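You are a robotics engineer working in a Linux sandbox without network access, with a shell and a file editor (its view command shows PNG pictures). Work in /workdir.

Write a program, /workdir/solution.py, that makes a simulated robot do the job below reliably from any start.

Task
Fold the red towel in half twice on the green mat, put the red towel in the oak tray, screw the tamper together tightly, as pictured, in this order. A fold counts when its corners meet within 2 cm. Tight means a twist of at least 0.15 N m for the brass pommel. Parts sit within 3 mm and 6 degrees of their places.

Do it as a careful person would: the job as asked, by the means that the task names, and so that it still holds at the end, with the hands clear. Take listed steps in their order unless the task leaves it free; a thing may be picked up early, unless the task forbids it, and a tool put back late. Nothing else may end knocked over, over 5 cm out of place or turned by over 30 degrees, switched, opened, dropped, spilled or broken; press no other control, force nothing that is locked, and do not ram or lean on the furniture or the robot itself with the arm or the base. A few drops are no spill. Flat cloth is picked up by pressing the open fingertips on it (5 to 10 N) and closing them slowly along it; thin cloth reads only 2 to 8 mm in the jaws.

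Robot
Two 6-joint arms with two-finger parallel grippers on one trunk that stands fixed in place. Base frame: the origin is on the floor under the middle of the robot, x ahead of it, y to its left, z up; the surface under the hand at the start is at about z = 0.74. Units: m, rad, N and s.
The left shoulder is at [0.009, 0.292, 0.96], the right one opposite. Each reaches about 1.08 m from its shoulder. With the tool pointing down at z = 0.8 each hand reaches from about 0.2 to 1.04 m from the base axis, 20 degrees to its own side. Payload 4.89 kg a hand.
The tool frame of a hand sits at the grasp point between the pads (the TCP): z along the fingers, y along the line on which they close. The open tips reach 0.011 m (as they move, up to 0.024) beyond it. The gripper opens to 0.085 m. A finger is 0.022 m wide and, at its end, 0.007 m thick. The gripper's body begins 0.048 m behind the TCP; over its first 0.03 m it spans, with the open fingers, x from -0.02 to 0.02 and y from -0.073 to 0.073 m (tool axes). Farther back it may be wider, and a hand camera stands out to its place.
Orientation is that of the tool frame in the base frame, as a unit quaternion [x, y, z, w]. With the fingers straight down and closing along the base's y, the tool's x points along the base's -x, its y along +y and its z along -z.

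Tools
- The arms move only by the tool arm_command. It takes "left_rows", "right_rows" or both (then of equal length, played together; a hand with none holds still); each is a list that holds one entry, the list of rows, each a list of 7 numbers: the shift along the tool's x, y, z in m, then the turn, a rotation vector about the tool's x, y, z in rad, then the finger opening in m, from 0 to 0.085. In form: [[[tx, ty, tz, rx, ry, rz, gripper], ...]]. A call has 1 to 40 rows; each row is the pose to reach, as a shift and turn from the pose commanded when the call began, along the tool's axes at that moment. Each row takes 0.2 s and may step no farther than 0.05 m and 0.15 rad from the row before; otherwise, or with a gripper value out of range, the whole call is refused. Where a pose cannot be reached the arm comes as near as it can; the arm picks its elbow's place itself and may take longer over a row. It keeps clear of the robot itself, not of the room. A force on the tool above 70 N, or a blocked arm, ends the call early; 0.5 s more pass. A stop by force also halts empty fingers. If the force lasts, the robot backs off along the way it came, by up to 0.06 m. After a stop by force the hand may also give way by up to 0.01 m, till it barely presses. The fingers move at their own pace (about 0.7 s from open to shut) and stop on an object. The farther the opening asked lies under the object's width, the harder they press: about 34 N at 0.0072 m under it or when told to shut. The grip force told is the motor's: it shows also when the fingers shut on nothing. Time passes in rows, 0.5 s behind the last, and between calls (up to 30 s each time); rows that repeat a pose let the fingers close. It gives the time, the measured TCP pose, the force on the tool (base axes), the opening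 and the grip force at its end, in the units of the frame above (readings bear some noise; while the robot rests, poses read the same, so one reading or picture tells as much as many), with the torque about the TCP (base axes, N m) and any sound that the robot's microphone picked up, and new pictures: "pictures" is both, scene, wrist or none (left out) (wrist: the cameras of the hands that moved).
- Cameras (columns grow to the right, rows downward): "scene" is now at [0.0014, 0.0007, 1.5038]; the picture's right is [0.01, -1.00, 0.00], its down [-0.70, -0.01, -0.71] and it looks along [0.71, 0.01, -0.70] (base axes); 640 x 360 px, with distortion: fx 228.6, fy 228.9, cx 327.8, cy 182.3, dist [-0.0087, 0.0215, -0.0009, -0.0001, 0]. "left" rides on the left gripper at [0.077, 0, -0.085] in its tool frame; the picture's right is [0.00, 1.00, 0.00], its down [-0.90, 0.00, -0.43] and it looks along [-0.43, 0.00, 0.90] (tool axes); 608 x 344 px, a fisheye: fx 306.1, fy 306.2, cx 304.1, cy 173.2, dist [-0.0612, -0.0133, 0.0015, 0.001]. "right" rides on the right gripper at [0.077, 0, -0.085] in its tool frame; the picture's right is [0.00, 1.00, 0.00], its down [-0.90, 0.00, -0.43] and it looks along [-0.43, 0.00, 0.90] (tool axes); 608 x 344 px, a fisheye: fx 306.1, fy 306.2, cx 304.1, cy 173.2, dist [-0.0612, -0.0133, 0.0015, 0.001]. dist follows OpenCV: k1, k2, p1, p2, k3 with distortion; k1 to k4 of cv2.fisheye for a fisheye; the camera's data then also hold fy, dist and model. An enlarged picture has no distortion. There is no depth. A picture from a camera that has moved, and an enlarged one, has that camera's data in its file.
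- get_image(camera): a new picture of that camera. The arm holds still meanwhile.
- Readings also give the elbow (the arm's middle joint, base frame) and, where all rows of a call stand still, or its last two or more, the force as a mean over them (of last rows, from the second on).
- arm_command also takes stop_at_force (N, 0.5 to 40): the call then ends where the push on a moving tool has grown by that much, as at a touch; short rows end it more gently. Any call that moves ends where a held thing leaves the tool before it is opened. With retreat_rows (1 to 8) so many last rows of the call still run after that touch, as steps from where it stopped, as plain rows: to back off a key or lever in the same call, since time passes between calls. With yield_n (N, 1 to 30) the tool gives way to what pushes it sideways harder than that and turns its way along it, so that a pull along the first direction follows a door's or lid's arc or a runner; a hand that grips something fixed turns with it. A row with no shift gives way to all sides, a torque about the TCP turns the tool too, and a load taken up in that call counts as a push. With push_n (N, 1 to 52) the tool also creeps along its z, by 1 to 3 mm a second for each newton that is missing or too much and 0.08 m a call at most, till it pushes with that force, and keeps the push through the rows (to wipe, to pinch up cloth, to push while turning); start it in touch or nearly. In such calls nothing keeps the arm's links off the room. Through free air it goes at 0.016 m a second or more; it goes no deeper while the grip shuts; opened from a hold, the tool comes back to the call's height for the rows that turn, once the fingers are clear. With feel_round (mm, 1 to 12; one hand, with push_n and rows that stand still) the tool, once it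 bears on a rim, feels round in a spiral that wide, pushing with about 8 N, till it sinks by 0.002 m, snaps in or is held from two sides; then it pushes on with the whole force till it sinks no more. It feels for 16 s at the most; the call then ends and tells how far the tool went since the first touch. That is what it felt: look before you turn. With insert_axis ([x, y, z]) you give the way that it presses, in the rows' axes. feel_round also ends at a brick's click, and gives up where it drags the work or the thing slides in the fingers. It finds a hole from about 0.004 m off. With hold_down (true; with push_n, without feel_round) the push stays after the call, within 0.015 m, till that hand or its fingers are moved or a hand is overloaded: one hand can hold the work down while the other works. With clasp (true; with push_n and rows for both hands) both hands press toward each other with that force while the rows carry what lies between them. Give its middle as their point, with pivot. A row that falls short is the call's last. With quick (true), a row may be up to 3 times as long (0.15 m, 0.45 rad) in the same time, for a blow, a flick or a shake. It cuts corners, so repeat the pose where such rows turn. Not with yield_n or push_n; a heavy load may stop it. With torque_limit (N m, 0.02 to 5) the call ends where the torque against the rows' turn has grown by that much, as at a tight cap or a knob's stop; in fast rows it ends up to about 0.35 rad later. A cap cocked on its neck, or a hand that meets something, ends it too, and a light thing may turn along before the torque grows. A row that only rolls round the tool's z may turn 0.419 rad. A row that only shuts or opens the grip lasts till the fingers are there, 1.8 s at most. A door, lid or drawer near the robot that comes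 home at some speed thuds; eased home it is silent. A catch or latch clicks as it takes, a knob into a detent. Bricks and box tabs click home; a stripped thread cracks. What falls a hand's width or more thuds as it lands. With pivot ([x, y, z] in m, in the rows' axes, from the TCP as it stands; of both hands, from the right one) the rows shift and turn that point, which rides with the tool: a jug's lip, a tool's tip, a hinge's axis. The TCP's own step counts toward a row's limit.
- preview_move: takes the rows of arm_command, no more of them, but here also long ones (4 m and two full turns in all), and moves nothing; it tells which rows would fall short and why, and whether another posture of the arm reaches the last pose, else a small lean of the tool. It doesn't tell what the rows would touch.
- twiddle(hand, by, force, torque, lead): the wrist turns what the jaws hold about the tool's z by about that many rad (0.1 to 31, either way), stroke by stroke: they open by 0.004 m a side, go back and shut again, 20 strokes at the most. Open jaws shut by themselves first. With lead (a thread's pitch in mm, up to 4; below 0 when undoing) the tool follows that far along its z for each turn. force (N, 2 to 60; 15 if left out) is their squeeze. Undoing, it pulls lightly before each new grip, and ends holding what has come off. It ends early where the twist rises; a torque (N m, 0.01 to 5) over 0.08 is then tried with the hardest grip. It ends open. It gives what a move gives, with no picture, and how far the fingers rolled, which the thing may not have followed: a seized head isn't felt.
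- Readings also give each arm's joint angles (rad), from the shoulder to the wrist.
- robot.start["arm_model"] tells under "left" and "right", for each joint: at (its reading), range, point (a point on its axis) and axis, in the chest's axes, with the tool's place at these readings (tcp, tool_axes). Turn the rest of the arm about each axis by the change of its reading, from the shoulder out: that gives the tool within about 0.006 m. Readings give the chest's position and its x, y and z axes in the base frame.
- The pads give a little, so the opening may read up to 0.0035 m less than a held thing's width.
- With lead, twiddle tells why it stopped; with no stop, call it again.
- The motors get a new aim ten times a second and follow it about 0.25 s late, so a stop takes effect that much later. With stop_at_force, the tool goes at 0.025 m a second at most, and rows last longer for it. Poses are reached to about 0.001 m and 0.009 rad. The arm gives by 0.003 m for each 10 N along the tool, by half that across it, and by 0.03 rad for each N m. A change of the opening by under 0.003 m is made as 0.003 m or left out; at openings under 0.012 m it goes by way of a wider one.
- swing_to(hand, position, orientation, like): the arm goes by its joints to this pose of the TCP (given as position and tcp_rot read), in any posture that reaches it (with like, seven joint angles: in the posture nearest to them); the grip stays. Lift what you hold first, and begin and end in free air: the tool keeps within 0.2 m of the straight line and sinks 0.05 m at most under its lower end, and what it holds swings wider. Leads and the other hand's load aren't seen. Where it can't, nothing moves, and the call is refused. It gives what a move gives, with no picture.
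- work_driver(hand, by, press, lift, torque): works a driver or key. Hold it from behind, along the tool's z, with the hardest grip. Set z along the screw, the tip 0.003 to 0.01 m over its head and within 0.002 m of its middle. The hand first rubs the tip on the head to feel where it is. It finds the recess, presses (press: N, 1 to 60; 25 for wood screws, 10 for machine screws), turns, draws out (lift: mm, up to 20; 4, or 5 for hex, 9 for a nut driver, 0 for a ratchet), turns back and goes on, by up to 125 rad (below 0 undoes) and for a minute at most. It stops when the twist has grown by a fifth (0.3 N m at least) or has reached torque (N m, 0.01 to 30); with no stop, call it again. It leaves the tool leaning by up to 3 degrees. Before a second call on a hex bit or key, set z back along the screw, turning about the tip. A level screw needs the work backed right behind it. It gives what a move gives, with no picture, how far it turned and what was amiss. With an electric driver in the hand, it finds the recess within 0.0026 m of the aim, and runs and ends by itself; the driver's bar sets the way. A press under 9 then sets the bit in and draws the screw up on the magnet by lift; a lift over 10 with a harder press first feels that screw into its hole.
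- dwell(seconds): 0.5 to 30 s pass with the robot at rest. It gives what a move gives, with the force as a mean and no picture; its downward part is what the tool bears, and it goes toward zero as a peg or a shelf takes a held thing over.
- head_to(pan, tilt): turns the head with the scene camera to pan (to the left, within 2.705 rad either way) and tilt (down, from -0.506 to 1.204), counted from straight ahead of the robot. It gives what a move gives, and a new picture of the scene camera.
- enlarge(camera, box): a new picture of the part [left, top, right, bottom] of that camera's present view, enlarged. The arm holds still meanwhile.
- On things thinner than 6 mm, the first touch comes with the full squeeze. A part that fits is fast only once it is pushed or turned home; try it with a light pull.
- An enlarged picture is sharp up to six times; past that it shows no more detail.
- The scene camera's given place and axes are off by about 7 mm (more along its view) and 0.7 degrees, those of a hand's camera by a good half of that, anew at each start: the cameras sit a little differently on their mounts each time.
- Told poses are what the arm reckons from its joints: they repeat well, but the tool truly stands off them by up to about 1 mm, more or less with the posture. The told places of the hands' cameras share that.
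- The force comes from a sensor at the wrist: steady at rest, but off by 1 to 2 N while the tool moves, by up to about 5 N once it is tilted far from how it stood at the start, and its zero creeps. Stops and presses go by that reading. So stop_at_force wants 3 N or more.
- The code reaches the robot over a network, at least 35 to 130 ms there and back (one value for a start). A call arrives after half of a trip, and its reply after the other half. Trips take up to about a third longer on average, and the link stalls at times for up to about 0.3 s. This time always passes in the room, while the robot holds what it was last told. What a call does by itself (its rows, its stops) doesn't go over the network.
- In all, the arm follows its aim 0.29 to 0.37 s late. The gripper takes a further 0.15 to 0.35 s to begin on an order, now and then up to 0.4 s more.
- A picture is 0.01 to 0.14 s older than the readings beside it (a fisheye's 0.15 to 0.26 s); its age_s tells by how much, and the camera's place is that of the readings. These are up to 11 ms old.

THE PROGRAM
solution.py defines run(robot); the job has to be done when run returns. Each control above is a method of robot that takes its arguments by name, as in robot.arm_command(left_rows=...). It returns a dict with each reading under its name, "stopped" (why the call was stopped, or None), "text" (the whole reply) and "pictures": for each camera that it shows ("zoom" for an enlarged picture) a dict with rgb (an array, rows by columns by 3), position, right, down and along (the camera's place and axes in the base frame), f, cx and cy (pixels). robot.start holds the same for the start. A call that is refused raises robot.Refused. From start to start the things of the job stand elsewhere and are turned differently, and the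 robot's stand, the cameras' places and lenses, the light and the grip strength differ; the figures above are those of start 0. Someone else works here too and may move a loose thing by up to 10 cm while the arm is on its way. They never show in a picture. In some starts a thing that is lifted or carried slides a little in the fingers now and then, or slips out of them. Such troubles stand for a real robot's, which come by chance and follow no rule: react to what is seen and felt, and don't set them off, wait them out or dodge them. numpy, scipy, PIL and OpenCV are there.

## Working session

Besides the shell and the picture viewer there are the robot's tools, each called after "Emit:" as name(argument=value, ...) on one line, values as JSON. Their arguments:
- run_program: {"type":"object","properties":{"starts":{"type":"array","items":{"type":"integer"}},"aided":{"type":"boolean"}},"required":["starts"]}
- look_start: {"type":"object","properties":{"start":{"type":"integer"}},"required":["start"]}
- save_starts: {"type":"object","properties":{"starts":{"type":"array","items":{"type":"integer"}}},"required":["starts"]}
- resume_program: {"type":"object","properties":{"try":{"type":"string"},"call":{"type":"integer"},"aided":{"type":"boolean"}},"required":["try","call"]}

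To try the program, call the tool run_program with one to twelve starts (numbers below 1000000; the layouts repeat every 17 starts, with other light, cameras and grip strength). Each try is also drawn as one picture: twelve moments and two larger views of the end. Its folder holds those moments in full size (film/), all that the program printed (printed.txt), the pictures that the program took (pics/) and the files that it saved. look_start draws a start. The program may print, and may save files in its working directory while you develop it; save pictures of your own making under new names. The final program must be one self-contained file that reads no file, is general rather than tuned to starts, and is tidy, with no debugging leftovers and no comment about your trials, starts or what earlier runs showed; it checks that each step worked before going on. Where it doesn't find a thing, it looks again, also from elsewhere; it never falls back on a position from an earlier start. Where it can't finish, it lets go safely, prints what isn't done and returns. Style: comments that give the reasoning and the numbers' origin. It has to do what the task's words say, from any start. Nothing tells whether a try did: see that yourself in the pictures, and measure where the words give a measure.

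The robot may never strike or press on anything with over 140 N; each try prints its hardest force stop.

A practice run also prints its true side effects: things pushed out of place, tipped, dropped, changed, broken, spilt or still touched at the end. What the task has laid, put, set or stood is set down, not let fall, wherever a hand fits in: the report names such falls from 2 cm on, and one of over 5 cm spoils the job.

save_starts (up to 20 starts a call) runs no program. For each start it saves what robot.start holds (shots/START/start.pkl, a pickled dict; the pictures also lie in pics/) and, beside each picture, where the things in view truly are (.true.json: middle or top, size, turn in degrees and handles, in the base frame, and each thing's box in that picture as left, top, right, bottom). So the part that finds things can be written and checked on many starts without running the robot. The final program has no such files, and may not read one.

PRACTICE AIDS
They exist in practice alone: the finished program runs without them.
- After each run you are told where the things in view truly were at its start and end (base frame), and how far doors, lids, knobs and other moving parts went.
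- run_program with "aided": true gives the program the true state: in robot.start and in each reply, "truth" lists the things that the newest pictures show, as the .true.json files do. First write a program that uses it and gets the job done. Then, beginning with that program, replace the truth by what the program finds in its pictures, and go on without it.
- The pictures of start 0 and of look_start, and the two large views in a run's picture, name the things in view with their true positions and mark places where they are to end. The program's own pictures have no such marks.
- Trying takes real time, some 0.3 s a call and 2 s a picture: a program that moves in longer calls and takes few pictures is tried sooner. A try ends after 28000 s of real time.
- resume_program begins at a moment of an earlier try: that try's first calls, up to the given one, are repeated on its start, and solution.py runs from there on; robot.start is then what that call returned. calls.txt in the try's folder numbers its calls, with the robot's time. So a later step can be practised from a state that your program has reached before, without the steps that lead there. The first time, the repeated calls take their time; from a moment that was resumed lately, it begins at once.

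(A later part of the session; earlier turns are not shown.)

```bash
cd /workdir; ls; ls dev; ls runs | tail -15; wc -l dev/*.py
```

```text
__pycache__
build.sh
dev
m.png
m2.png
m_right.png
m_scene.png
pics
runs
shots
solution.py
start0
a_head.py
b_motion.py
base0.py
bias.py
blunt.py
c_cam.py
carry.py
carry2.py
cases.txt
claims
corners.py
cover.py
ctest.py
ctest2.py
ctest3.py
d_cell.py
dbg.py
e_look.py
exp1.py
exp10.txt
exp11.txt
exp12.txt
exp13.txt
exp14.txt
exp15.txt
exp16.txt
exp17.txt
exp18.txt
exp19.txt
exp2.py
exp20.txt
exp3.txt
exp4.txt
exp5.txt
exp6.txt
exp7.txt
exp7_lib.txt
exp8.txt
exp8_lib.txt
exp9.txt
exp9_lib.txt
exputil.py
f_cloth.py
flops.py
g_spread.py
go.sh
h_fold.py
hooks.py
kin.py
ktest.py
mont.py
near.py
old
outcomes.py
p_parts.py
pinches.py
plib.py
poltest.py
pred.py
ptest.py
ptest2.py
ptest3.py
ptest4.py
ptest5.py
ptop.py
ptop2.py
ptop3.py
ptray.py
q_tamper.py
reg2.py
reg3.py
regress.py
rounds.py
short.py
show.sh
stages.py
stripes.py
strips.py
t_lib.txt
tools.py
tops.py
truth.py
types.py_
variants.txt
vis0.py
weak.py
widths.py
x_common.txt
z_run.py
zz.txt
083_start187
084_start187
085_start187
086_start185
086_start197
086_start198
086_start199
086_start200
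086_start201
086_start202
086_start203
086_start204
086_start205
086_start206
086_start210
    52 dev/a_head.py
   157 dev/b_motion.py
    48 dev/base0.py
    22 dev/bias.py
    16 dev/blunt.py
    69 dev/c_cam.py
    11 dev/carry.py
    15 dev/carry2.py
    22 dev/corners.py
     9 dev/cover.py
    28 dev/ctest.py
    10 dev/ctest2.py
     6 dev/ctest3.py
   171 dev/d_cell.py
    37 dev/dbg.py
   194 dev/e_look.py
    76 dev/exp1.py
    16 dev/exp2.py
    44 dev/exputil.py
   160 dev/f_cloth.py
    17 dev/flops.py
   199 dev/g_spread.py
   266 dev/h_fold.py
    11 dev/hooks.py
    43 dev/kin.py
    20 dev/ktest.py
    17 dev/mont.py
     9 dev/near.py
    28 dev/outcomes.py
   180 dev/p_parts.py
    17 dev/pinches.py
    14 dev/plib.py
    30 dev/poltest.py
    18 dev/pred.py
    28 dev/ptest.py
    22 dev/ptest2.py
    19 dev/ptest3.py
    13 dev/ptest4.py
     9 dev/ptest5.py
    20 dev/ptop.py
    17 dev/ptop2.py
    20 dev/ptop3.py
    16 dev/ptray.py
   407 dev/q_tamper.py
    22 dev/reg2.py
    15 dev/reg3.py
    33 dev/regress.py
    13 dev/rounds.py
    14 dev/short.py
    22 dev/stages.py
    14 dev/stripes.py
    33 dev/strips.py
    25 dev/tools.py
     7 dev/tops.py
    16 dev/truth.py
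    18 dev/vis0.py
    20 dev/weak.py
    11 dev/widths.py
    29 dev/z_run.py
  2895 total
```

```bash
cd /workdir/dev; cat a_head.py dbg.py b_motion.py c_cam.py; cat go.sh ../build.sh; cat t_lib.txt | head -50
```

```text
import contextlib
import copy
import functools
import itertools

import cv2
import numpy as np
from scipy import ndimage, optimize, stats
from scipy.spatial.transform import Rotation as Rot

HANDS = ("left", "right")
SIDE = {"left": 1.0, "right": -1.0}          # sign of y on each hand's own side
OTHER = {"left": "right", "right": "left"}
UP = np.array([0.0, 0.0, 1.0])


class Trouble(Exception):
    """A step cannot be finished; the text says why."""


class Mishap(Trouble):
    """An attempt went wrong in a way that a fresh attempt can mend."""


def unit(v):
    v = np.asarray(v, float)
    return v / (np.linalg.norm(v) + 1e-12)


def wrap(angle, period=2 * np.pi):
    return (angle + period / 2) % period - period / 2


def heading(v):
    return float(np.arctan2(v[1], v[0]))


def bearing(angle):
    return np.array([np.cos(angle), np.sin(angle)])


def at(xy, z):
    return np.array([xy[0], xy[1], z], float)


def down(yaw=0.0, nod=0.0):
    """Fingers down. At yaw 0 they close along the base's y and the camera is on the robot's
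    side. nod swings the fingers away from the camera about their closing line, so both
    fingertips stay equally high."""
    return Rot.from_rotvec([0, 0, yaw]) * Rot.from_quat([0, 1, 0, 0]) * Rot.from_rotvec([0, -nod, 0])


import time as _time, pickle as _pickle
_T0=_time.time()
def LOG(*a):
    with open('log.txt','a') as f:
        f.write(' '.join(str(np.round(x,3).tolist()) if isinstance(x,(np.ndarray,float,np.floating)) else str(x) for x in a)+'\n')
_N=[0]
def SAVE(name,im):
    _N[0]+=1
    cv2.imwrite(f'd{_N[0]:03d}_{name}.jpg',im[...,::-1] if im.ndim==3 else im,[cv2.IMWRITE_JPEG_QUALITY,90])
_TRUTH={}
def TRUE(reply,name):
    for t in reply.get('truth',[]): _TRUTH[t['name']]=t
    return _TRUTH.get(name)
def TW(a,tag):
    t=TRUE(a.reply,'red towel'); C=t and np.array(t['own_corners'])
    d=[] if not t else np.round([1000*np.linalg.norm(C[i]-C[j]) for i,j in ((0,3),(1,2),(0,1),(2,3),(0,2),(1,3))]).astype(int).tolist()
    LOG(f"[{a.reply['clock']:.0f}s]",tag,*( (str(np.round(C*1000).astype(int).tolist()).replace(' ',''),t['lies_open'],str(d).replace(' ','')) if t else ()),'w',*[float(round(a.width(h)*1000,1)) for h in HANDS], 'STOP '+str(a.reply['stopped'])[:100] if a.reply['stopped'] else '',*(['tip',(fingertips(a,'left')*1000).astype(int)] if VAR.get('trace') else []))
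    if 'short' in a.reply['text'] or 'out of reach' in a.reply['text']: LOG('    TEXT',[l[:200] for l in a.reply['text'].split('\n') if 'short' in l or 'reach' in l])
    return C
def KEEP(cell,top):
    C=TW(cell.arms,'look'); SAVE('top',top.rgb)
    cv2.imwrite(f'k{_N[0]:03d}.png',top.rgb[...,::-1])
    with open(f'k{_N[0]:03d}.txt','w') as f: f.write(repr(dict(C=None if C is None else C.tolist(),mat=[cell.mat.centre.tolist(),cell.mat.half.tolist(),float(cell.mat.yaw)])))
    top.n=_N[0]
def AID(cell,tips):
    C=np.array(_TRUTH['red towel']['own_corners'])
    for t in tips: t.corner=float(np.linalg.norm(C[:,:2]-t.xy,axis=1).min()<0.012)
def MARK(top,tips,pinches):
    im=top.rgb.copy(); P=lambda xy: tuple(int(round(v)) for v in top.plan.to_cell(xy))
    cv2.drawContours(im,cv2.findContours(top.mask.astype(np.uint8),0,1)[0],-1,(255,255,0),1)
    for t in tips: cv2.circle(im,P(t.xy),int(3+5*max(t.corner,0)),(0,255,255),1)
    for p in pinches:
        cv2.line(im,P(p.edge),P(p.edge+p.inward*p.depth),(0,0,255),2)
    if 'red towel' in _TRUTH:
        for i,c in enumerate(_TRUTH['red towel']['own_corners']): cv2.putText(im,str(i),tuple(np.array(P(np.array(c)))+[-4,4]),0,0.45,(0,0,0),1)
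    cv2.imwrite(f'd{top.n:03d}_top.jpg',im[...,::-1])
CAP=750; VAR={'bite':0.036,'inset':0.036,'lay':[(-0.022,0.048,0.9,0.008,0.15),(-0.058,0.03,0.9,0.017,0.28),(-0.063,0.016,0.9,0.01,0.28),(-0.061,0.011,0.9,-0.004,0.28)],'out':[(-0.086,0.036,0.9,-0.003,0.28),(-0.11,0.12,1.1,0,0.2)]}
# ---------------------------------------------------------------------------- motion

class ArmModel:
    """Kinematics from robot.start["arm_model"], to pick poses that the arm can reach."""

    def __init__(self, model, chest):
        self.used = [i for i, a in enumerate(model["axis"]) if np.linalg.norm(a) > 0.5]
        self.home = np.array(model["at"])[self.used]
        self.limits = np.array(model["range"])[self.used]
        self.points = np.array(model["point"])[self.used] + chest
        self.axes = np.array([unit(model["axis"][i]) for i in self.used])
        self.tcp = np.array(model["tcp"]) + chest
        self.tool = Rot.from_matrix(np.array(model["tool_axes"]).T).as_matrix()

    def forward(self, q):
        turn, shift, points, axes = np.eye(3), np.zeros(3), [], []
        for own, point, axis in zip(Rot.from_rotvec(self.axes * (q - self.home)[:, None]).as_matrix(),
                                    self.points, self.axes):
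            points.append(turn @ point + shift)
            axes.append(turn @ axis)
            shift = shift + turn @ (point - own @ point)
            turn = turn @ own
        return turn @ self.tcp + shift, turn @ self.tool, np.array(points), np.array(axes)

    def reaches(self, position, rot, bend=0.3):
        """True if the pose is reached in the start's posture with the elbow bent by `bend`."""
        q, goal = self.home.copy(), rot.as_matrix()
        for _ in range(30):
            tcp, tool, points, axes = self.forward(q)
            error = np.r_[position - tcp, 0.3 * Rot.from_matrix(goal @ tool.T).as_rotvec()]
            if np.linalg.norm(error) < 5e-4:
                return q[2] > bend and abs(q[4]) > 0.35 and abs(q[5]) < self.limits[5, 1] - 0.1
            jac = np.vstack([np.cross(axes, tcp - points).T, 0.3 * axes.T])
            step = np.linalg.solve(jac.T @ jac + 1e-4 * np.eye(6), jac.T @ error)
            q = np.clip(q + step * min(1.0, 0.5 / np.abs(step).max()), *self.limits.T)
        return False


class Arms:
    """Moves both hands to poses in the base frame and keeps track of what was commanded."""

    def __init__(self, robot):
        self.robot, self.reply = robot, robot.start
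        chest = np.array(self.reply["chest position"])
        self.model = {h: ArmModel(self.reply["arm_model"][h], chest) for h in HANDS}
        self.pos = {h: self.measured(h)[0] for h in HANDS}
        self.rot = {h: self.measured(h)[1] for h in HANDS}
        self.gap = {h: min(0.085, self.width(h)) for h in HANDS}

    def measured(self, hand):
        return np.array(self.reply[hand + "_position"]), Rot.from_quat(self.reply[hand + "_tcp_rot"])

    def width(self, hand):
        return self.reply[hand + "_width"]

    def force(self, hand):
        return np.array(self.reply.get(hand + "_mean force", self.reply[hand + "_wrist_force"]))

    def take_reply(self, reply):
        """After a stop or a press the commanded pose is no longer the last row: where the
        reading differs by more than the arm's accuracy (1 mm, 0.009 rad), go by the reading."""
        self.reply = reply
        for hand in HANDS:
            pos, rot = self.measured(hand)
            if np.linalg.norm(pos - self.pos[hand]) > 0.0015:
                self.pos[hand] = pos
            if (rot.inv() * self.rot[hand]).magnitude() > 0.012:
                self.rot[hand] = rot
        return reply

    def rows(self, paths):
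        return {h + "_rows": [[np.r_[self.rot[h].inv().apply(p - self.pos[h]), (self.rot[h].inv() * r).as_rotvec(), g].tolist()
                               for p, r, g in path]] for h, path in paths.items()}

    def play(self, paths, **options):
        """paths: for each hand equally many (position, rotation, opening), one a row."""
        for first in range(0, len(next(iter(paths.values()))), 40):
            part = {h: path[first:first + 40] for h, path in paths.items()}
            reply = self.robot.arm_command(**self.rows(part), **options)
            for hand, path in part.items():
                self.pos[hand], self.rot[hand], self.gap[hand] = path[-1]
            if self.take_reply(reply)["stopped"]:
                if 'as was asked' not in reply['stopped'] and 'left the tool' not in reply['stopped']: LOG('HARDSTOP', reply['clock'], reply['stopped'][:150])
                break
        return self.reply

    def paths(self, waypoints, step=0.045):
        """Straight lines through waypoints, each {hand: (position, rotation, opening)}; None
        keeps a value. The hands arrive together. Rows may step 0.05 m and 0.15 rad at most."""
        hands = {h for w in waypoints for h in w}
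        now = {h: (self.pos[h], self.rot[h], self.gap[h]) for h in hands}
        paths = {h: [] for h in hands}
        for waypoint in waypoints:
            goal = {h: tuple(old if new is None else new for new, old in
                             zip(waypoint.get(h, (None,) * 3), now[h])) for h in hands}
            shift = {h: np.asarray(goal[h][0], float) - now[h][0] for h in hands}
            turn = {h: (now[h][1].inv() * goal[h][1]).as_rotvec() for h in hands}
            count = max(1, *(int(np.ceil(max(np.linalg.norm(shift[h]) / step, np.linalg.norm(turn[h]) / 0.145)))
                             for h in hands))
            for h in hands:
                paths[h] += [(now[h][0] + shift[h] * k, now[h][1] * Rot.from_rotvec(turn[h] * k), goal[h][2])
                             for k in np.arange(1, count + 1) / count]
                now[h] = paths[h][-1]
        return paths

    def follow(self, *waypoints, step=0.045, settle=0, **options):
        return self.play({h: p + p[-1:] * settle for h, p in self.paths(waypoints, step).items()}, **options)

    def free(self, *waypoints):
        """Asks the robot whether it can go this way without meeting itself or falling short."""
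        paths = {h: p[::-1][::1 + len(p) // 41][::-1] for h, p in self.paths(waypoints).items()}
        text = self.robot.preview_move(**self.rows(paths))["text"]
        if "fall short" in text: LOG('   preview:', text[:150])
        return "fall short" not in text

    def way(self, goal, *then):
        """How the hands get to their poses: together, or one after the other if they would meet."""
        singly = [{h: pose} for h, pose in goal.items()]
        return next((way for way in ([goal], singly, singly[::-1]) if self.free(*way, *then)), None)

    def draw_back(self):
        """Each hand goes up and to its own side, as soon as the other leaves it room."""
        for hand in HANDS * 2:
            raised = at(self.pos[hand], max(self.pos[hand][2], 0.92))
            aside = {hand: self.pose(hand, [0.65, SIDE[hand] * 0.33, 1.0], -SIDE[hand] * 0.8)}
            for via in (raised, raised + [0, SIDE[hand] * 0.1, 0], raised + [-0.1, 0, 0.05]):
                if self.free({hand: (via, None, None)}, aside):
                    self.follow({hand: (via, None, None)}, aside)
                    break

    def arrive(self, goal, **options):
        way = self.way(goal)
        if not way:
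            self.draw_back()
            way = self.way(goal)
        if not way:
            raise Mishap("the hands could not get there")
        return self.follow(*way, **options)

    def go(self, hand, position=None, rot=None, gap=None, **options):
        return self.follow({hand: (position, rot, gap)}, **options)

    def leaning(self, hand, position, yaw=0.0, least=0.0):
        """The most upright rotation that reaches there: leaning the fingers away from the
        shoulder brings the wrist nearer to it."""
        away = unit(np.asarray(position)[:2] - self.model[hand].points[0][:2])
        for lean in np.arange(least, 1.5, 0.08):
            rot = Rot.from_rotvec(lean * np.array([away[1], -away[0], 0])) * down(yaw)
            if self.model[hand].reaches(position, rot, 0.4):
                break
        return rot

    def pose(self, hand, position, yaw=0.0, gap=None):
        position = np.asarray(position, float)
        return position, self.leaning(hand, position, yaw), gap


# ---------------------------------------------------------------------------- cameras

class View:
    """A picture with its camera: maps between base-frame points and pixels."""

    def __init__(self, picture):
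        self.rgb = picture["rgb"]
        self.origin = np.array(picture["position"], float)
        self.axes = np.array([picture["right"], picture["down"], picture["along"]], float)
        self.focal = np.array([picture["f"], picture.get("fy", picture["f"])])
        self.centre = np.array([picture["cx"], picture["cy"]])
        self.dist = np.array(picture.get("dist", np.zeros(5)), float)
        self.fisheye = picture.get("model") == "fisheye"

    def remounted(self, tool, error):
        """The same picture from a camera shifted and turned by `error`, given in the tool's axes."""
        view = copy.copy(self)
        view.origin = self.origin + tool.apply(error[:3])
        view.axes = Rot.from_rotvec(tool.apply(error[3:])).apply(self.axes)
        return view

    def pixels(self, points):
        x, y, z = np.moveaxis((np.asarray(points, float) - self.origin) @ self.axes.T, -1, 0)
        k = self.dist
        if self.fisheye:
            r = np.hypot(x, y) + 1e-12
            t = np.arctan2(r, z)
            s = t * (1 + k[0] * t ** 2 + k[1] * t ** 4 + k[2] * t ** 6 + k[3] * t ** 8) / r
            u, v = x * s, y * s
        else:
            x, y = x / np.maximum(z, 1e-3), y / np.maximum(z, 1e-3)
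            r2 = x * x + y * y
            s = 1 + k[0] * r2 + k[1] * r2 ** 2 + k[4] * r2 ** 3
            u = x * s + 2 * k[2] * x * y + k[3] * (r2 + 2 * x * x)
            v = y * s + k[2] * (r2 + 2 * y * y) + 2 * k[3] * x * y
        return np.stack([u, v], -1) * self.focal + self.centre

    def rays(self, pixels):
        flat = ((np.asarray(pixels, float).reshape(-1, 1, 2) - self.centre) / self.focal)
        undo = cv2.fisheye.undistortPoints if self.fisheye else cv2.undistortPoints
        flat = undo(flat, np.eye(3), self.dist).reshape(-1, 2)
        rays = np.c_[flat, np.ones(len(flat))] @ self.axes
        return (rays / np.linalg.norm(rays, axis=1)[:, None]).reshape(np.shape(pixels)[:-1] + (3,))

    def on_level(self, pixels, z):
        rays = self.rays(pixels)
        return self.origin + rays * ((z - self.origin[2]) / rays[..., 2:])

    def sample(self, points, image=None):
        uv = self.pixels(points).astype(np.float32)
        return cv2.remap(self.rgb if image is None else image, uv[..., 0], uv[..., 1], cv2.INTER_LINEAR)


class Plan:
    """A grid on a level plane, as seen from above: rows run toward the robot, columns to its right."""

    def __init__(self, centre, half, z, res=0.001):
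        self.corner, self.res, self.z = np.asarray(centre[:2]) + half, res, z
        rows, cols = np.meshgrid(*(np.arange(int(2 * h / res) + 1) for h in half), indexing="ij")
        self.xy = self.corner - np.stack([rows, cols], -1) * res
        self.points = np.concatenate([self.xy, np.full(rows.shape + (1,), z)], -1)

    def to_xy(self, col_row):
        return self.corner - np.asarray(col_row, float)[..., ::-1] * self.res

    def to_cell(self, xy):
        return ((self.corner - np.asarray(xy)[..., :2]) / self.res)[..., ::-1]


#!/bin/bash
cd /workdir/dev; cat x_common.txt "$@" > zz.txt; cd ..; ./build.sh zz.txt
#!/bin/bash
cd /workdir/dev; cat a_head.py dbg.py [b-y]_*.py ${1:-z_run.py} > ../solution.py; python3 -m py_compile ../solution.py
TN={DISC:'tamping disc',COLLAR:'blue levelling collar',GRIP:'walnut tamper grip',POMMEL:'brass pommel'}
def ST(arms,tag,*parts):
    if not arms.reply.get('pictures'): arms.go('right',pictures='wrist')
    r=arms.reply; TRUE(r,'x'); P=np.array(r['right_position']); seen={t['name'] for t in r.get('truth',[])}
    LOG(f"[{r['clock']:.0f}s/{_time.time()-_T0:.0f}]",tag,np.round(P*1000).astype(int).tolist(),'w',round(arms.width('right')*1000,1),'Fz',round(arms.force('right')[2],1),'Tz',r['right_torque'][2],
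        *[x for p in parts for t in [_TRUTH.get(TN[p])] if t for x in (p.name[-6:]+('' if TN[p] in seen else '(old)'),np.round((np.array(t['centre'])-P)*1000).astype(int).tolist(),int(t['yaw']),'tilt',t['tilt'])],'STOP '+str(r['stopped'])[:120] if r['stopped'] and 'as much as was asked' not in r['stopped'] else '')
def dump(cell):
    arms=cell.arms; t=TRUE(arms.reply,'red towel'); p=np.array(t['centre']); tr=cell.mat.point(0,0.335)
    arms.arrive({'left':arms.pose('left',at(p,0.9),np.pi/2*-1,0.085),'right':arms.pose('right',at(cell.mat.point(-0.1,-0.3),1.0),0,0.085)},pictures='wrist')
    p=np.array(TRUE(arms.reply,'red towel')['centre'])
    arms.go('left',*arms.pose('left',at(p,0.9),-np.pi/2,0.085)); arms.go('left',*arms.pose('left',at(p,0.77),-np.pi/2,0.085)); arms.go('left',gap=0,settle=4)
    arms.follow({'left':arms.pose('left',at(p,1.0),-np.pi/2,0)},{'left':arms.pose('left',at(tr,1.0),0,0)},{'left':arms.pose('left',at(tr,0.82),0,0)})
    arms.go('left',gap=0.06,settle=3); arms.go('left',*arms.pose('left',at(tr-[0.05,0],1.0),0,0.085),settle=1,pictures='wrist')
    LOG('towel',TRUE(arms.reply,'red towel')['centre'])
_K=[0]
def RECORD(cell,views,tag):
    TRUE(cell.arms.reply,'x'); _K[0]+=1
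    with open(f'v{_K[0]:03d}_{tag}.txt','w') as f: f.write(repr(dict(mat=[cell.mat.centre.tolist(),cell.mat.half.tolist(),float(cell.mat.yaw)],truth={p.name:_TRUTH.get(n) for p,n in TN.items()},leaflet=_TRUTH.get('leaflet'),
        views=[dict(position=v.origin.tolist(),right=v.axes[0].tolist(),down=v.axes[1].tolist(),along=v.axes[2].tolist(),f=float(v.focal[0]),fy=float(v.focal[1]),cx=float(v.centre[0]),cy=float(v.centre[1]),dist=v.dist.tolist(),model='fisheye') for v in views])))
    for i,v in enumerate(views): cv2.imwrite(f'v{_K[0]:03d}_{tag}_{i}.png',v.rgb[...,::-1])
def SEEN(cell,views,tag,sights):
    if not sights: return
    p=sights[0].part; RECORD(cell,views,p.name[-4:].strip()+'_'+tag); t=_TRUTH.get(TN[p])
    LOG('  ',tag,p.name[-6:],*[('U' if s.upright else 'L' if s.lying else 'I')+f"{s.score:.2f} e{np.linalg.norm(s.point[:2]-t['centre'][:2])*1000 if t else -1:.0f}" for s in sights[:3]],'tilt',t and t['tilt'])
```

```bash
cd /workdir/dev; cat d_cell.py e_look.py
```

```text
# ---------------------------------------------------------------------------- the work place

TABLE = 0.74            # height of the table, from the task
MAT = TABLE + 0.002     # the mat is a thin sheet on it


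def chroma(rgb, blur=0.7):
    """ln(R/G) and ln(B/G): they depend little on shade, and a colour cast only shifts them."""
    logs = np.log(cv2.GaussianBlur(rgb.astype(np.float32), (0, 0), blur) + 3)
    return logs[..., 0] - logs[..., 1], logs[..., 2] - logs[..., 1]


def is_green(rgb):
    """The mat's green exceeds its red and blue by 14 % or more; white things stay under 5 %."""
    return np.maximum(*chroma(rgb, 1.0)) < -0.07


def disk(radius):
    return cv2.getStructuringElement(cv2.MORPH_ELLIPSE, (2 * radius + 1,) * 2)


def morph(mask, operation, radius):
    return cv2.morphologyEx(mask.astype(np.uint8), operation, disk(radius)) > 0


def largest(mask):
    labels, count = ndimage.label(mask)
    return labels == 1 + np.bincount(labels.ravel())[1:].argmax() if count else mask


class Rectangle:
    """A level rectangle; `half` holds its half sides along `yaw` (within 45 degrees of x) and across."""

    def __init__(self, centre, half, yaw):
        self.centre, self.half, self.yaw = np.array(centre, float), np.array(half, float), yaw
        self.axes = np.array([bearing(yaw), bearing(yaw + np.pi / 2)])

    @classmethod
    def around(cls, points):
        centre, size, degrees = cv2.minAreaRect(np.asarray(points, np.float32) * 1000)
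        yaw = wrap(np.radians(degrees), np.pi / 2)
        swapped = round((np.radians(degrees) - yaw) / (np.pi / 2)) % 2
        return cls(np.array(centre) / 1000, np.array(size[::-1] if swapped else size) / 2000, yaw)

    def point(self, along, across):
        return self.centre + np.stack(np.broadcast_arrays(along, across), -1) @ self.axes

    def local(self, xy):
        return (np.asarray(xy)[..., :2] - self.centre) @ self.axes.T

    def depth(self, xy):
        """How far inside the rim these points are."""
        return (self.half - np.abs(self.local(xy))).min(-1)


class Cell:
    """The robot at its table: knows the mat, and where the hand cameras truly sit."""

    def __init__(self, robot):
        self.robot, self.arms = robot, Arms(robot)
        self.mount = {h: np.zeros(6) for h in HANDS}
        self.mat = self.front = None

    def view(self, hand, picture=None):
        picture = picture or self.robot.get_image(camera=hand)["pictures"][hand]
        return View(picture).remounted(self.arms.measured(hand)[1], self.mount[hand])

    def head_view(self, box=None):
        """The head's picture, or an enlarged part of it, turned so that it agrees with the hands about the mat."""
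        reply = self.robot.enlarge(camera="scene", box=box) if box else self.robot.get_image(camera="scene")
        return View(reply["pictures"]["zoom" if box else "scene"]).remounted(Rot.identity(), self.mount["head"])

    def spot_mat(self):
        """Roughly, with the head; if need be with the hands drawn aside and the head turned."""
        head = View(self.robot.start["pictures"]["scene"])
        for pan in (0.0, 0.4, -0.4):
            if mat := green_patch([head]):
                return mat, head
            self.arms.follow({h: self.arms.pose(h, [0.5, SIDE[h] * 0.45, TABLE + 0.3]) for h in HANDS})
            head = View(self.robot.head_to(pan=pan, tilt=0.78)["pictures"]["scene"])
        raise Trouble("the green mat is not to be seen")

    def survey(self):
        """The hand cameras are some 4 mm and 0.4 degrees off their told mounts. The mat's rim
        must come out the same from every pose, which gives both the mounts and the mat."""
        arms, (rough, head), shots = self.arms, self.spot_mat(), []
        mat = rough
        for along, across, height, yaw in ((0.03, 0.17, 0.25, 3.0), (-0.04, 0.15, 0.22, 1.5), (-0.05, 0.17, 0.30, 0)) * 2:
            reply = arms.follow({h: arms.pose(h, at(mat.point(along, SIDE[h] * across), MAT + height),
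                                              -SIDE[h] * yaw, 0.085) for h in HANDS}, settle=2, pictures="wrist")
            shots += [(h, View(reply["pictures"][h]), arms.measured(h)[1]) for h in HANDS]
            if yaw == 0:
                mat = green_patch([view for _, view, _ in shots]) or mat
                if fit := fit_mat_and_mounts(mat, shots):
                    break
        else:
            raise Trouble("the hand cameras do not show the mat's rim")
        self.mat, self.mount = fit
        seen, true = (unit(at(m.centre, MAT) - head.origin) for m in (rough, self.mat))
        self.mount["head"] = np.r_[0, 0, 0, np.cross(seen, true)]
        self.front = table_front(self.mat, [view.remounted(tool, self.mount[h]) for h, view, tool in shots[-2:]])
        LOG('mat', self.mat.centre, self.mat.half * 2, self.mat.yaw, 'front', self.front, 'true', TRUE(self.robot.start, 'green mat'))
        LOG('mount', *[self.mount[h] * 1000 for h in (*HANDS, 'head')]); LOG('rough', rough.centre, rough.half * 2, mat.centre, mat.half * 2)


def green_patch(views):
    """The rectangle around the mat's green, or None if less than half a towel's area of it shows."""
    plan = Plan([0.8, 0.0], np.array([0.5, 0.8]), MAT, 0.004)
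    green = largest(np.any([morph(is_green(view.sample(plan.points)), cv2.MORPH_OPEN, 2) for view in views], 0))
    return Rectangle.around(plan.xy[green]) if green.sum() * plan.res ** 2 > 0.04 else None


def rim_pixels(view, mat, reach):
    """Pixels on the mat's rim, sought within `reach` of where `mat` has it, with the rim's side."""
    steps, found = np.arange(-reach, reach, 0.0005), []
    for axis in (0, 1):
        for sign in (-1, 1):
            normal = sign * mat.axes[axis]
            starts = mat.centre + normal * mat.half[axis] + np.outer(
                np.linspace(-0.93, 0.93, 40) * mat.half[1 - axis], mat.axes[1 - axis])
            points = np.concatenate([starts[:, None] + steps[:, None] * normal,
                                     np.full((40, len(steps), 1), MAT)], -1)
            for line, rgb in zip(points, view.sample(points)):
                green = is_green(rgb[None])[0]
                rise = ndimage.gaussian_filter1d(rgb[:, 0].astype(float), 2, order=1)
                k = 12 + rise[12:-12].argmax()
                # Green inside and a far brighter, neutral table outside: not the towel or a finger.
                if green[k - 12:k - 8].all() and rgb[k + 10].min() > min(1.25 * rgb[k - 10].max(), 245):
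                    weight = np.maximum(rise[k - 6:k + 7] - 0.3 * rise[k], 0) + 1e-9
                    found.append(np.r_[view.pixels(np.average(line[k - 6:k + 7], 0, weight)), axis, sign])
    return np.array(found).reshape(-1, 4)


def fit_mat_and_mounts(mat, shots):
    """None unless all four sides of the rim were seen."""
    spread = np.tile([0.004] * 3 + [0.007] * 3, 2)
    x = np.r_[np.zeros(12), mat.centre, mat.half, mat.yaw]

    def unpack(x):
        return Rectangle(x[12:14], x[14:16], x[16]), dict(zip(HANDS, x[:12].reshape(2, 6)))

    def misfit(x, rims):
        mat, mount = unpack(x)
        errors = [x[:12] / spread]
        for (hand, view, tool), rim in zip(shots, rims):
            if len(rim):
                local = mat.local(view.remounted(tool, mount[hand]).on_level(rim[:, :2], MAT))
                axis = rim[:, 2].astype(int)
                errors.append((local[np.arange(len(rim)), axis] * rim[:, 3] - mat.half[axis]) / 0.001)
        return np.concatenate(errors)

    for reach in (0.035, 0.012):
        mat, mount = unpack(x)
        rims = [rim_pixels(view.remounted(tool, mount[hand]), mat, reach) for hand, view, tool in shots]
        sides = np.unique(np.concatenate(rims)[:, 2:], axis=0, return_counts=True)[1]
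        if len(sides) < 4 or sides.min() < 15:
            return None
        x = optimize.least_squares(misfit, x, args=(rims,), loss="soft_l1", x_scale=0.001).x
    LOG('rim', [len(r) for r in rims], np.percentile(np.abs(misfit(x, rims)[12:]), [50, 90, 99]))
    return unpack(x)


def table_front(mat, views):
    """The table's front edge, in the mat's `along`: where the white before the mat ends."""
    along = -mat.half[0] - np.arange(0.008, 0.15, 0.001)
    xy = mat.point(along[:, None], np.linspace(-1.2, 1.2, 25) * mat.half[1])
    points = np.concatenate([xy, np.full(xy.shape[:2] + (1,), TABLE)], -1)
    white = np.max([view.sample(points).min(-1) for view in views], 0)
    return along[np.percentile(np.argmax(white < 0.6 * np.median(white[0]), 0), 75).astype(int)]


# ---------------------------------------------------------------------------- seeing the towel

LONG, SHORT = 0.357, 0.247      # the towel's sides, measured on the mat
STRIPES = 0.04                  # their spacing
FIRST_STRIPE = (0.02, 0.005)    # from a short and from a long hem, give or take 4 mm
NEAR, FAR = -1, 1


def mat_tint(rgb):
    green = is_green(rgb)
    return [np.median(c[green]) if green.any() else -0.2 for c in chroma(rgb)]


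def tints(rgb, reference=None):
    """Chroma less the mat's own. The towel's red then reads (1.1, 0.05), its cream stripes and the
    white table about (0.3, 0.15), the oak (0.57, -0.26)."""
    return np.array(chroma(rgb)) - np.reshape(mat_tint(rgb if reference is None else reference), (2, 1, 1))


class Tip:
    """A place on the towel's outline; `corner` (0 to 1) is how much it looks like one of its own corners."""

    def __init__(self, xy, inward, corner=0.0):
        self.xy, self.inward, self.corner = xy, inward, corner


class Top:
    """The towel as one picture shows it, redrawn from straight above at 1 mm a cell."""

    def __init__(self, view, mat, across=0.0, tray=None):
        self.mat, self.plan = mat, Plan(mat.point(0, across), mat.half + [0.08, 0.14], TRAY_FLOOR + 0.008 if tray else MAT + 0.002)
        self.rgb = view.sample(self.plan.points)
        red, blue = tints(self.rgb)
        self.cream = np.clip(1 - (red - 0.3) / 0.7, 0, 1)
        contrast = (tray or mat).depth(self.plan.xy) > 0.003        # on the white table a cream hem does not show
        cloth = blue > -0.05 if tray else (red > 0.2) | (self.rgb[..., 0] > 235)      # bright light bleaches the cream
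        body = largest(morph(morph((red > 0.7) & (blue > -0.15), cv2.MORPH_OPEN, 1), cv2.MORPH_CLOSE, 9))   # bridges the stripes
        hems = cloth & contrast & morph(body, cv2.MORPH_DILATE, 12)
        self.mask = ndimage.binary_fill_holes(largest(morph(hems | (body & (cloth | ~contrast)), cv2.MORPH_OPEN, 2)))
        self.share = self.mask.sum() * self.plan.res ** 2 / (LONG * SHORT)      # of the open towel's area
        self.shows_towel = self.share > 0.04

    def cells(self, image, xy):
        col_row = self.plan.to_cell(xy)
        return ndimage.map_coordinates(image.astype(np.float32), [col_row[..., 1], col_row[..., 0]], order=1)

    def outline(self):
        """Points 1 mm apart, counterclockwise."""
        if not self.shows_towel:
            raise Mishap("the towel is not where it was")
        contours = cv2.findContours(self.mask.astype(np.uint8), cv2.RETR_EXTERNAL, cv2.CHAIN_APPROX_NONE)[0]
        xy = ndimage.gaussian_filter1d(self.plan.to_xy(contours[0][:, 0]), 1.5, axis=0, mode="wrap")
        arc = np.r_[0, np.cumsum(np.linalg.norm(np.diff(xy, axis=0), axis=1))]
        return np.stack([np.interp(np.arange(0, arc[-1], 0.001), arc, c) for c in xy.T], -1)

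    def weave(self):
        """The stripes' direction at each cell as exp(4i * angle), times their contrast."""
        smooth = cv2.GaussianBlur(self.cream, (0, 0), 1.5)
        slope = -cv2.Sobel(smooth, cv2.CV_32F, 0, 1) - 1j * cv2.Sobel(smooth, cv2.CV_32F, 1, 0)
        return slope ** 4 / (np.abs(slope) ** 2 + 1e-9) * morph(self.mask, cv2.MORPH_ERODE, 4)

    def along_weave(self, xy, way):
        """How well the stripes at these points run along and across `way`: about 0.6 on smooth cloth if they do."""
        weave = self.cells(self.weave.real, xy) + 1j * self.cells(self.weave.imag, xy)
        return (weave * np.exp(-4j * heading(way))).real.sum() / (np.abs(weave).sum() + 1e-6)

    def hem_between(self, p, q):
        """0 to 1: whether a band of cloth lies beside the line pq with its stripes along that line."""
        along = unit(q - p)
        line = p + np.arange(0, np.linalg.norm(q - p), 0.002)[:, None, None] * along
        bands = [line + side * np.arange(0.006, 0.045, 0.002)[:, None] * [-along[1], along[0]] for side in (-1, 1)]
        return np.clip(max(self.along_weave(band, along) * self.cells(self.mask, band).mean() for band in bands) / 0.5, 0, 1)

    def tips(self):
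        """Where the outline turns outward by 40 degrees or more within 15 mm either way. On a towel
        that lies nearly open 25 degrees will do, since a curled corner looks round."""
        xy, least = self.outline, 0.7 if self.share < 0.9 else 0.45
        ahead, behind = np.roll(xy, -15, 0) - xy, np.roll(xy, 15, 0) - xy
        turn = wrap(np.arctan2(*ahead.T[::-1]) - np.arctan2(*-behind.T[::-1]))
        peaks = np.flatnonzero((turn == ndimage.maximum_filter1d(turn, 31, mode="wrap")) & (turn > least))
        return [self.tip(np.roll(xy, -k, 0)) for k in peaks]

    def tip(self, outline):
        """The tip at the outline's first point. A corner has two hems at a right angle, both along the stripes."""
        hems = np.array([unit(outline[k * 30] - outline[k * 5]) for k in (1, -1)])
        patch = outline[0] + np.stack(np.meshgrid(*[np.arange(0, 0.04, 0.002)] * 2), -1) @ hems
        fit = np.mean([self.along_weave(patch, hem) for hem in hems]) - 0.5 * abs(hems[0] @ hems[1])
        return Tip(outline[0], unit(outline[20] + outline[-20] - 2 * outline[0]), np.clip(fit / 0.4 + 0.3, 0, 1))

    def edge_near(self, xy):
        """The nearest tip, else the nearest outline, or None. A raised tip is seen up to 3 cm off."""
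        for points in ([tip.xy for tip in self.tips()], self.outline):
            nearest = min(points, key=lambda point: np.linalg.norm(point - xy), default=np.inf)
            if np.linalg.norm(nearest - xy) < 0.032:
                return nearest
        return None


class Sheet:
    """A four-cornered silhouette. Corners are keyed by (NEAR or FAR, hand), and lie where straight lines
    through the outline, 3 to 10 cm from the corner, meet; `blunt` is how far the cloth stays short of them."""

    def __init__(self, top):
        self.top, self.box, self.corners, self.blunt = top, Rectangle.around(top.outline), {}, {}
        on_mat = top.mat.depth(top.outline) > 0.006
        for key in itertools.product((NEAR, FAR), HANDS):
            signs = np.array([key[0], SIDE[key[1]]])
            inside, lines = self.box.half - self.box.local(top.outline) * signs, []
            for axis in (0, 1):
                near = (np.abs(inside[:, 1 - axis] - 0.065) < 0.035) & (inside[:, axis] < 0.04)
                hem = inside[near & on_mat if (near & on_mat).sum() > 30 else near]
                lines.append(np.polyfit(hem[:, 1 - axis], hem[:, axis], 1) if len(hem) > 20 else np.zeros(2))
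            slopes = np.clip([line[0] for line in lines], -0.5, 0.5)
            meet = np.linalg.solve([[1, -slopes[0]], [-slopes[1], 1]], [line[1] for line in lines])
            self.corners[key] = self.box.point(*((self.box.half - meet) * signs))
            self.blunt[key] = np.linalg.norm(top.outline - self.corners[key], axis=1).min()
        self.depths = np.array([np.linalg.norm(self.corners[FAR, h] - self.corners[NEAR, h]) for h in HANDS])
        self.widths = np.array([np.linalg.norm(self.corners[end, "left"] - self.corners[end, "right"]) for end in (NEAR, FAR)])
        LOG('  sheet', round(top.share, 3), 'box', (self.box.half * 2000).astype(int), round(self.box.yaw, 2), 'd', (self.depths * 1000).astype(int), 'w', (self.widths * 1000).astype(int), *[x for k in self.corners for x in ((self.corners[k] * 1000).astype(int), int(self.blunt[k] * 1000))])

    def measures(self, depth, width, within):
        return max(*np.abs(self.depths - depth), *np.abs(self.widths - width)) < within

    def top_layer_off(self):
        """How far the top layer's near left corner lies from the silhouette's, by the phase of its stripes."""
        inward = np.array([[1], [-1]]) * self.box.axes
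        patch = np.stack(np.meshgrid(*[np.arange(0.02, 0.1, 0.001)] * 2), -1).reshape(-1, 2) @ inward
        cream, normals, offsets = self.top.cells(self.top.cream, self.corners[NEAR, "left"] + patch), [], []
        for way, first in zip(inward, FIRST_STRIPE):
            fan = bearing(heading(way) + np.arange(-0.3, 0.3, 0.01)).T
            waves = np.exp(2j * np.pi * fan @ patch.T / STRIPES) @ (cream - cream.mean())
            best = np.abs(waves).argmax()
            normals.append(fan[best])
            offsets.append(wrap(np.angle(waves[best]) / (2 * np.pi) * STRIPES - first, STRIPES))
        LOG('  top layer', np.linalg.solve(normals, offsets) * 1000)
        return np.linalg.norm(np.linalg.solve(normals, offsets))

    def tip(self, end, hand):
        return Tip(self.corners[end, hand], -unit(np.array([end, SIDE[hand]]) @ self.box.axes), 1.0)


def look_down(cell, along=-0.06, across=0.0):
    """From 0.33 m a hand's camera sees a mat's area short of the fingertips; the other hand stands aside."""
    arms, mat = cell.arms, cell.mat
    hand = "left" if across >= 0 else "right"
    other = OTHER[hand]
    arms.arrive({hand: arms.pose(hand, at(mat.point(along, across + SIDE[hand] * 0.02), MAT + 0.33), 0, 0.085),
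                 other: arms.pose(other, at(mat.point(-0.06, SIDE[other] * 0.3), MAT + 0.22), 0, 0.04)}, settle=1)
    top = Top(cell.view(hand), mat, across)
    KEEP(cell, top)
    return top


# ---------------------------------------------------------------------------- seeing the tray

TRAY = np.array([0.114, 0.086])     # half its outer sides, measured in pictures; its walls are 6 mm thick
TRAY_FLOOR, TRAY_RIM = TABLE + 0.006, TABLE + 0.028


def fit_tray(view, near, reach):
    """The tray's rim within `reach` of that place, or None: oak along its inside and none along its outside.
    That holds with the towel or a finger before part of it, and not for the wooden floor."""
    plan = Plan(near, reach + np.array([0.15, 0.15]), TRAY_RIM, 0.002)
    red, blue = tints(view.sample(plan.points), view.rgb)
    oak = ((red > 0.38) & (blue < -0.08)).astype(np.float32)
    offsets, fits = Plan(np.zeros(2), np.array([0.16, 0.16]), 0, plan.res).xy, []
    for yaw in np.arange(-0.6, 0.6, 0.015):
        depth = Rectangle((0, 0), TRAY, yaw).depth(offsets)
        bands = np.clip(depth / plan.res, -1, 1) * (np.abs(depth) < 0.01)
        score = cv2.filter2D(oak, -1, (bands / bands.clip(0).sum()).astype(np.float32), borderType=cv2.BORDER_CONSTANT)
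        score[np.abs(plan.xy - near).max(-1) > reach] = 0
        fits.append((score.max(), yaw, plan.xy.reshape(-1, 2)[score.argmax()]))
    score, yaw, centre = max(fits, key=lambda fit: fit[0])
    LOG('  tray', score, centre, np.degrees(yaw), 'true', _TRUTH.get('towel tray', {}).get('top'), _TRUTH.get('towel tray', {}).get('yaw')); SAVE('tray', view.rgb)
    return Rectangle(centre, TRAY, yaw) if score > 0.5 else None


def find_tray(cell):
    """Looks over the table to the left of the mat, and last straight down on what it has found."""
    arms, places = cell.arms, [cell.mat.point(*place) for place in ((0, 0.33), (0.1, 0.42), (-0.05, 0.45), (0, 0.15))]
    for place in places:
        for _ in range(2):
            arms.arrive({"left": arms.pose("left", at(place - [0.03, 0], MAT + 0.27), 0, 0.085)}, settle=1)
            tray = fit_tray(cell.view("left"), place, 0.14)
            if tray is None:
                break
            if np.linalg.norm(tray.centre - place) < 0.06:
                return tray
            place = tray.centre
    raise Trouble("the oak tray is not to be seen")
```

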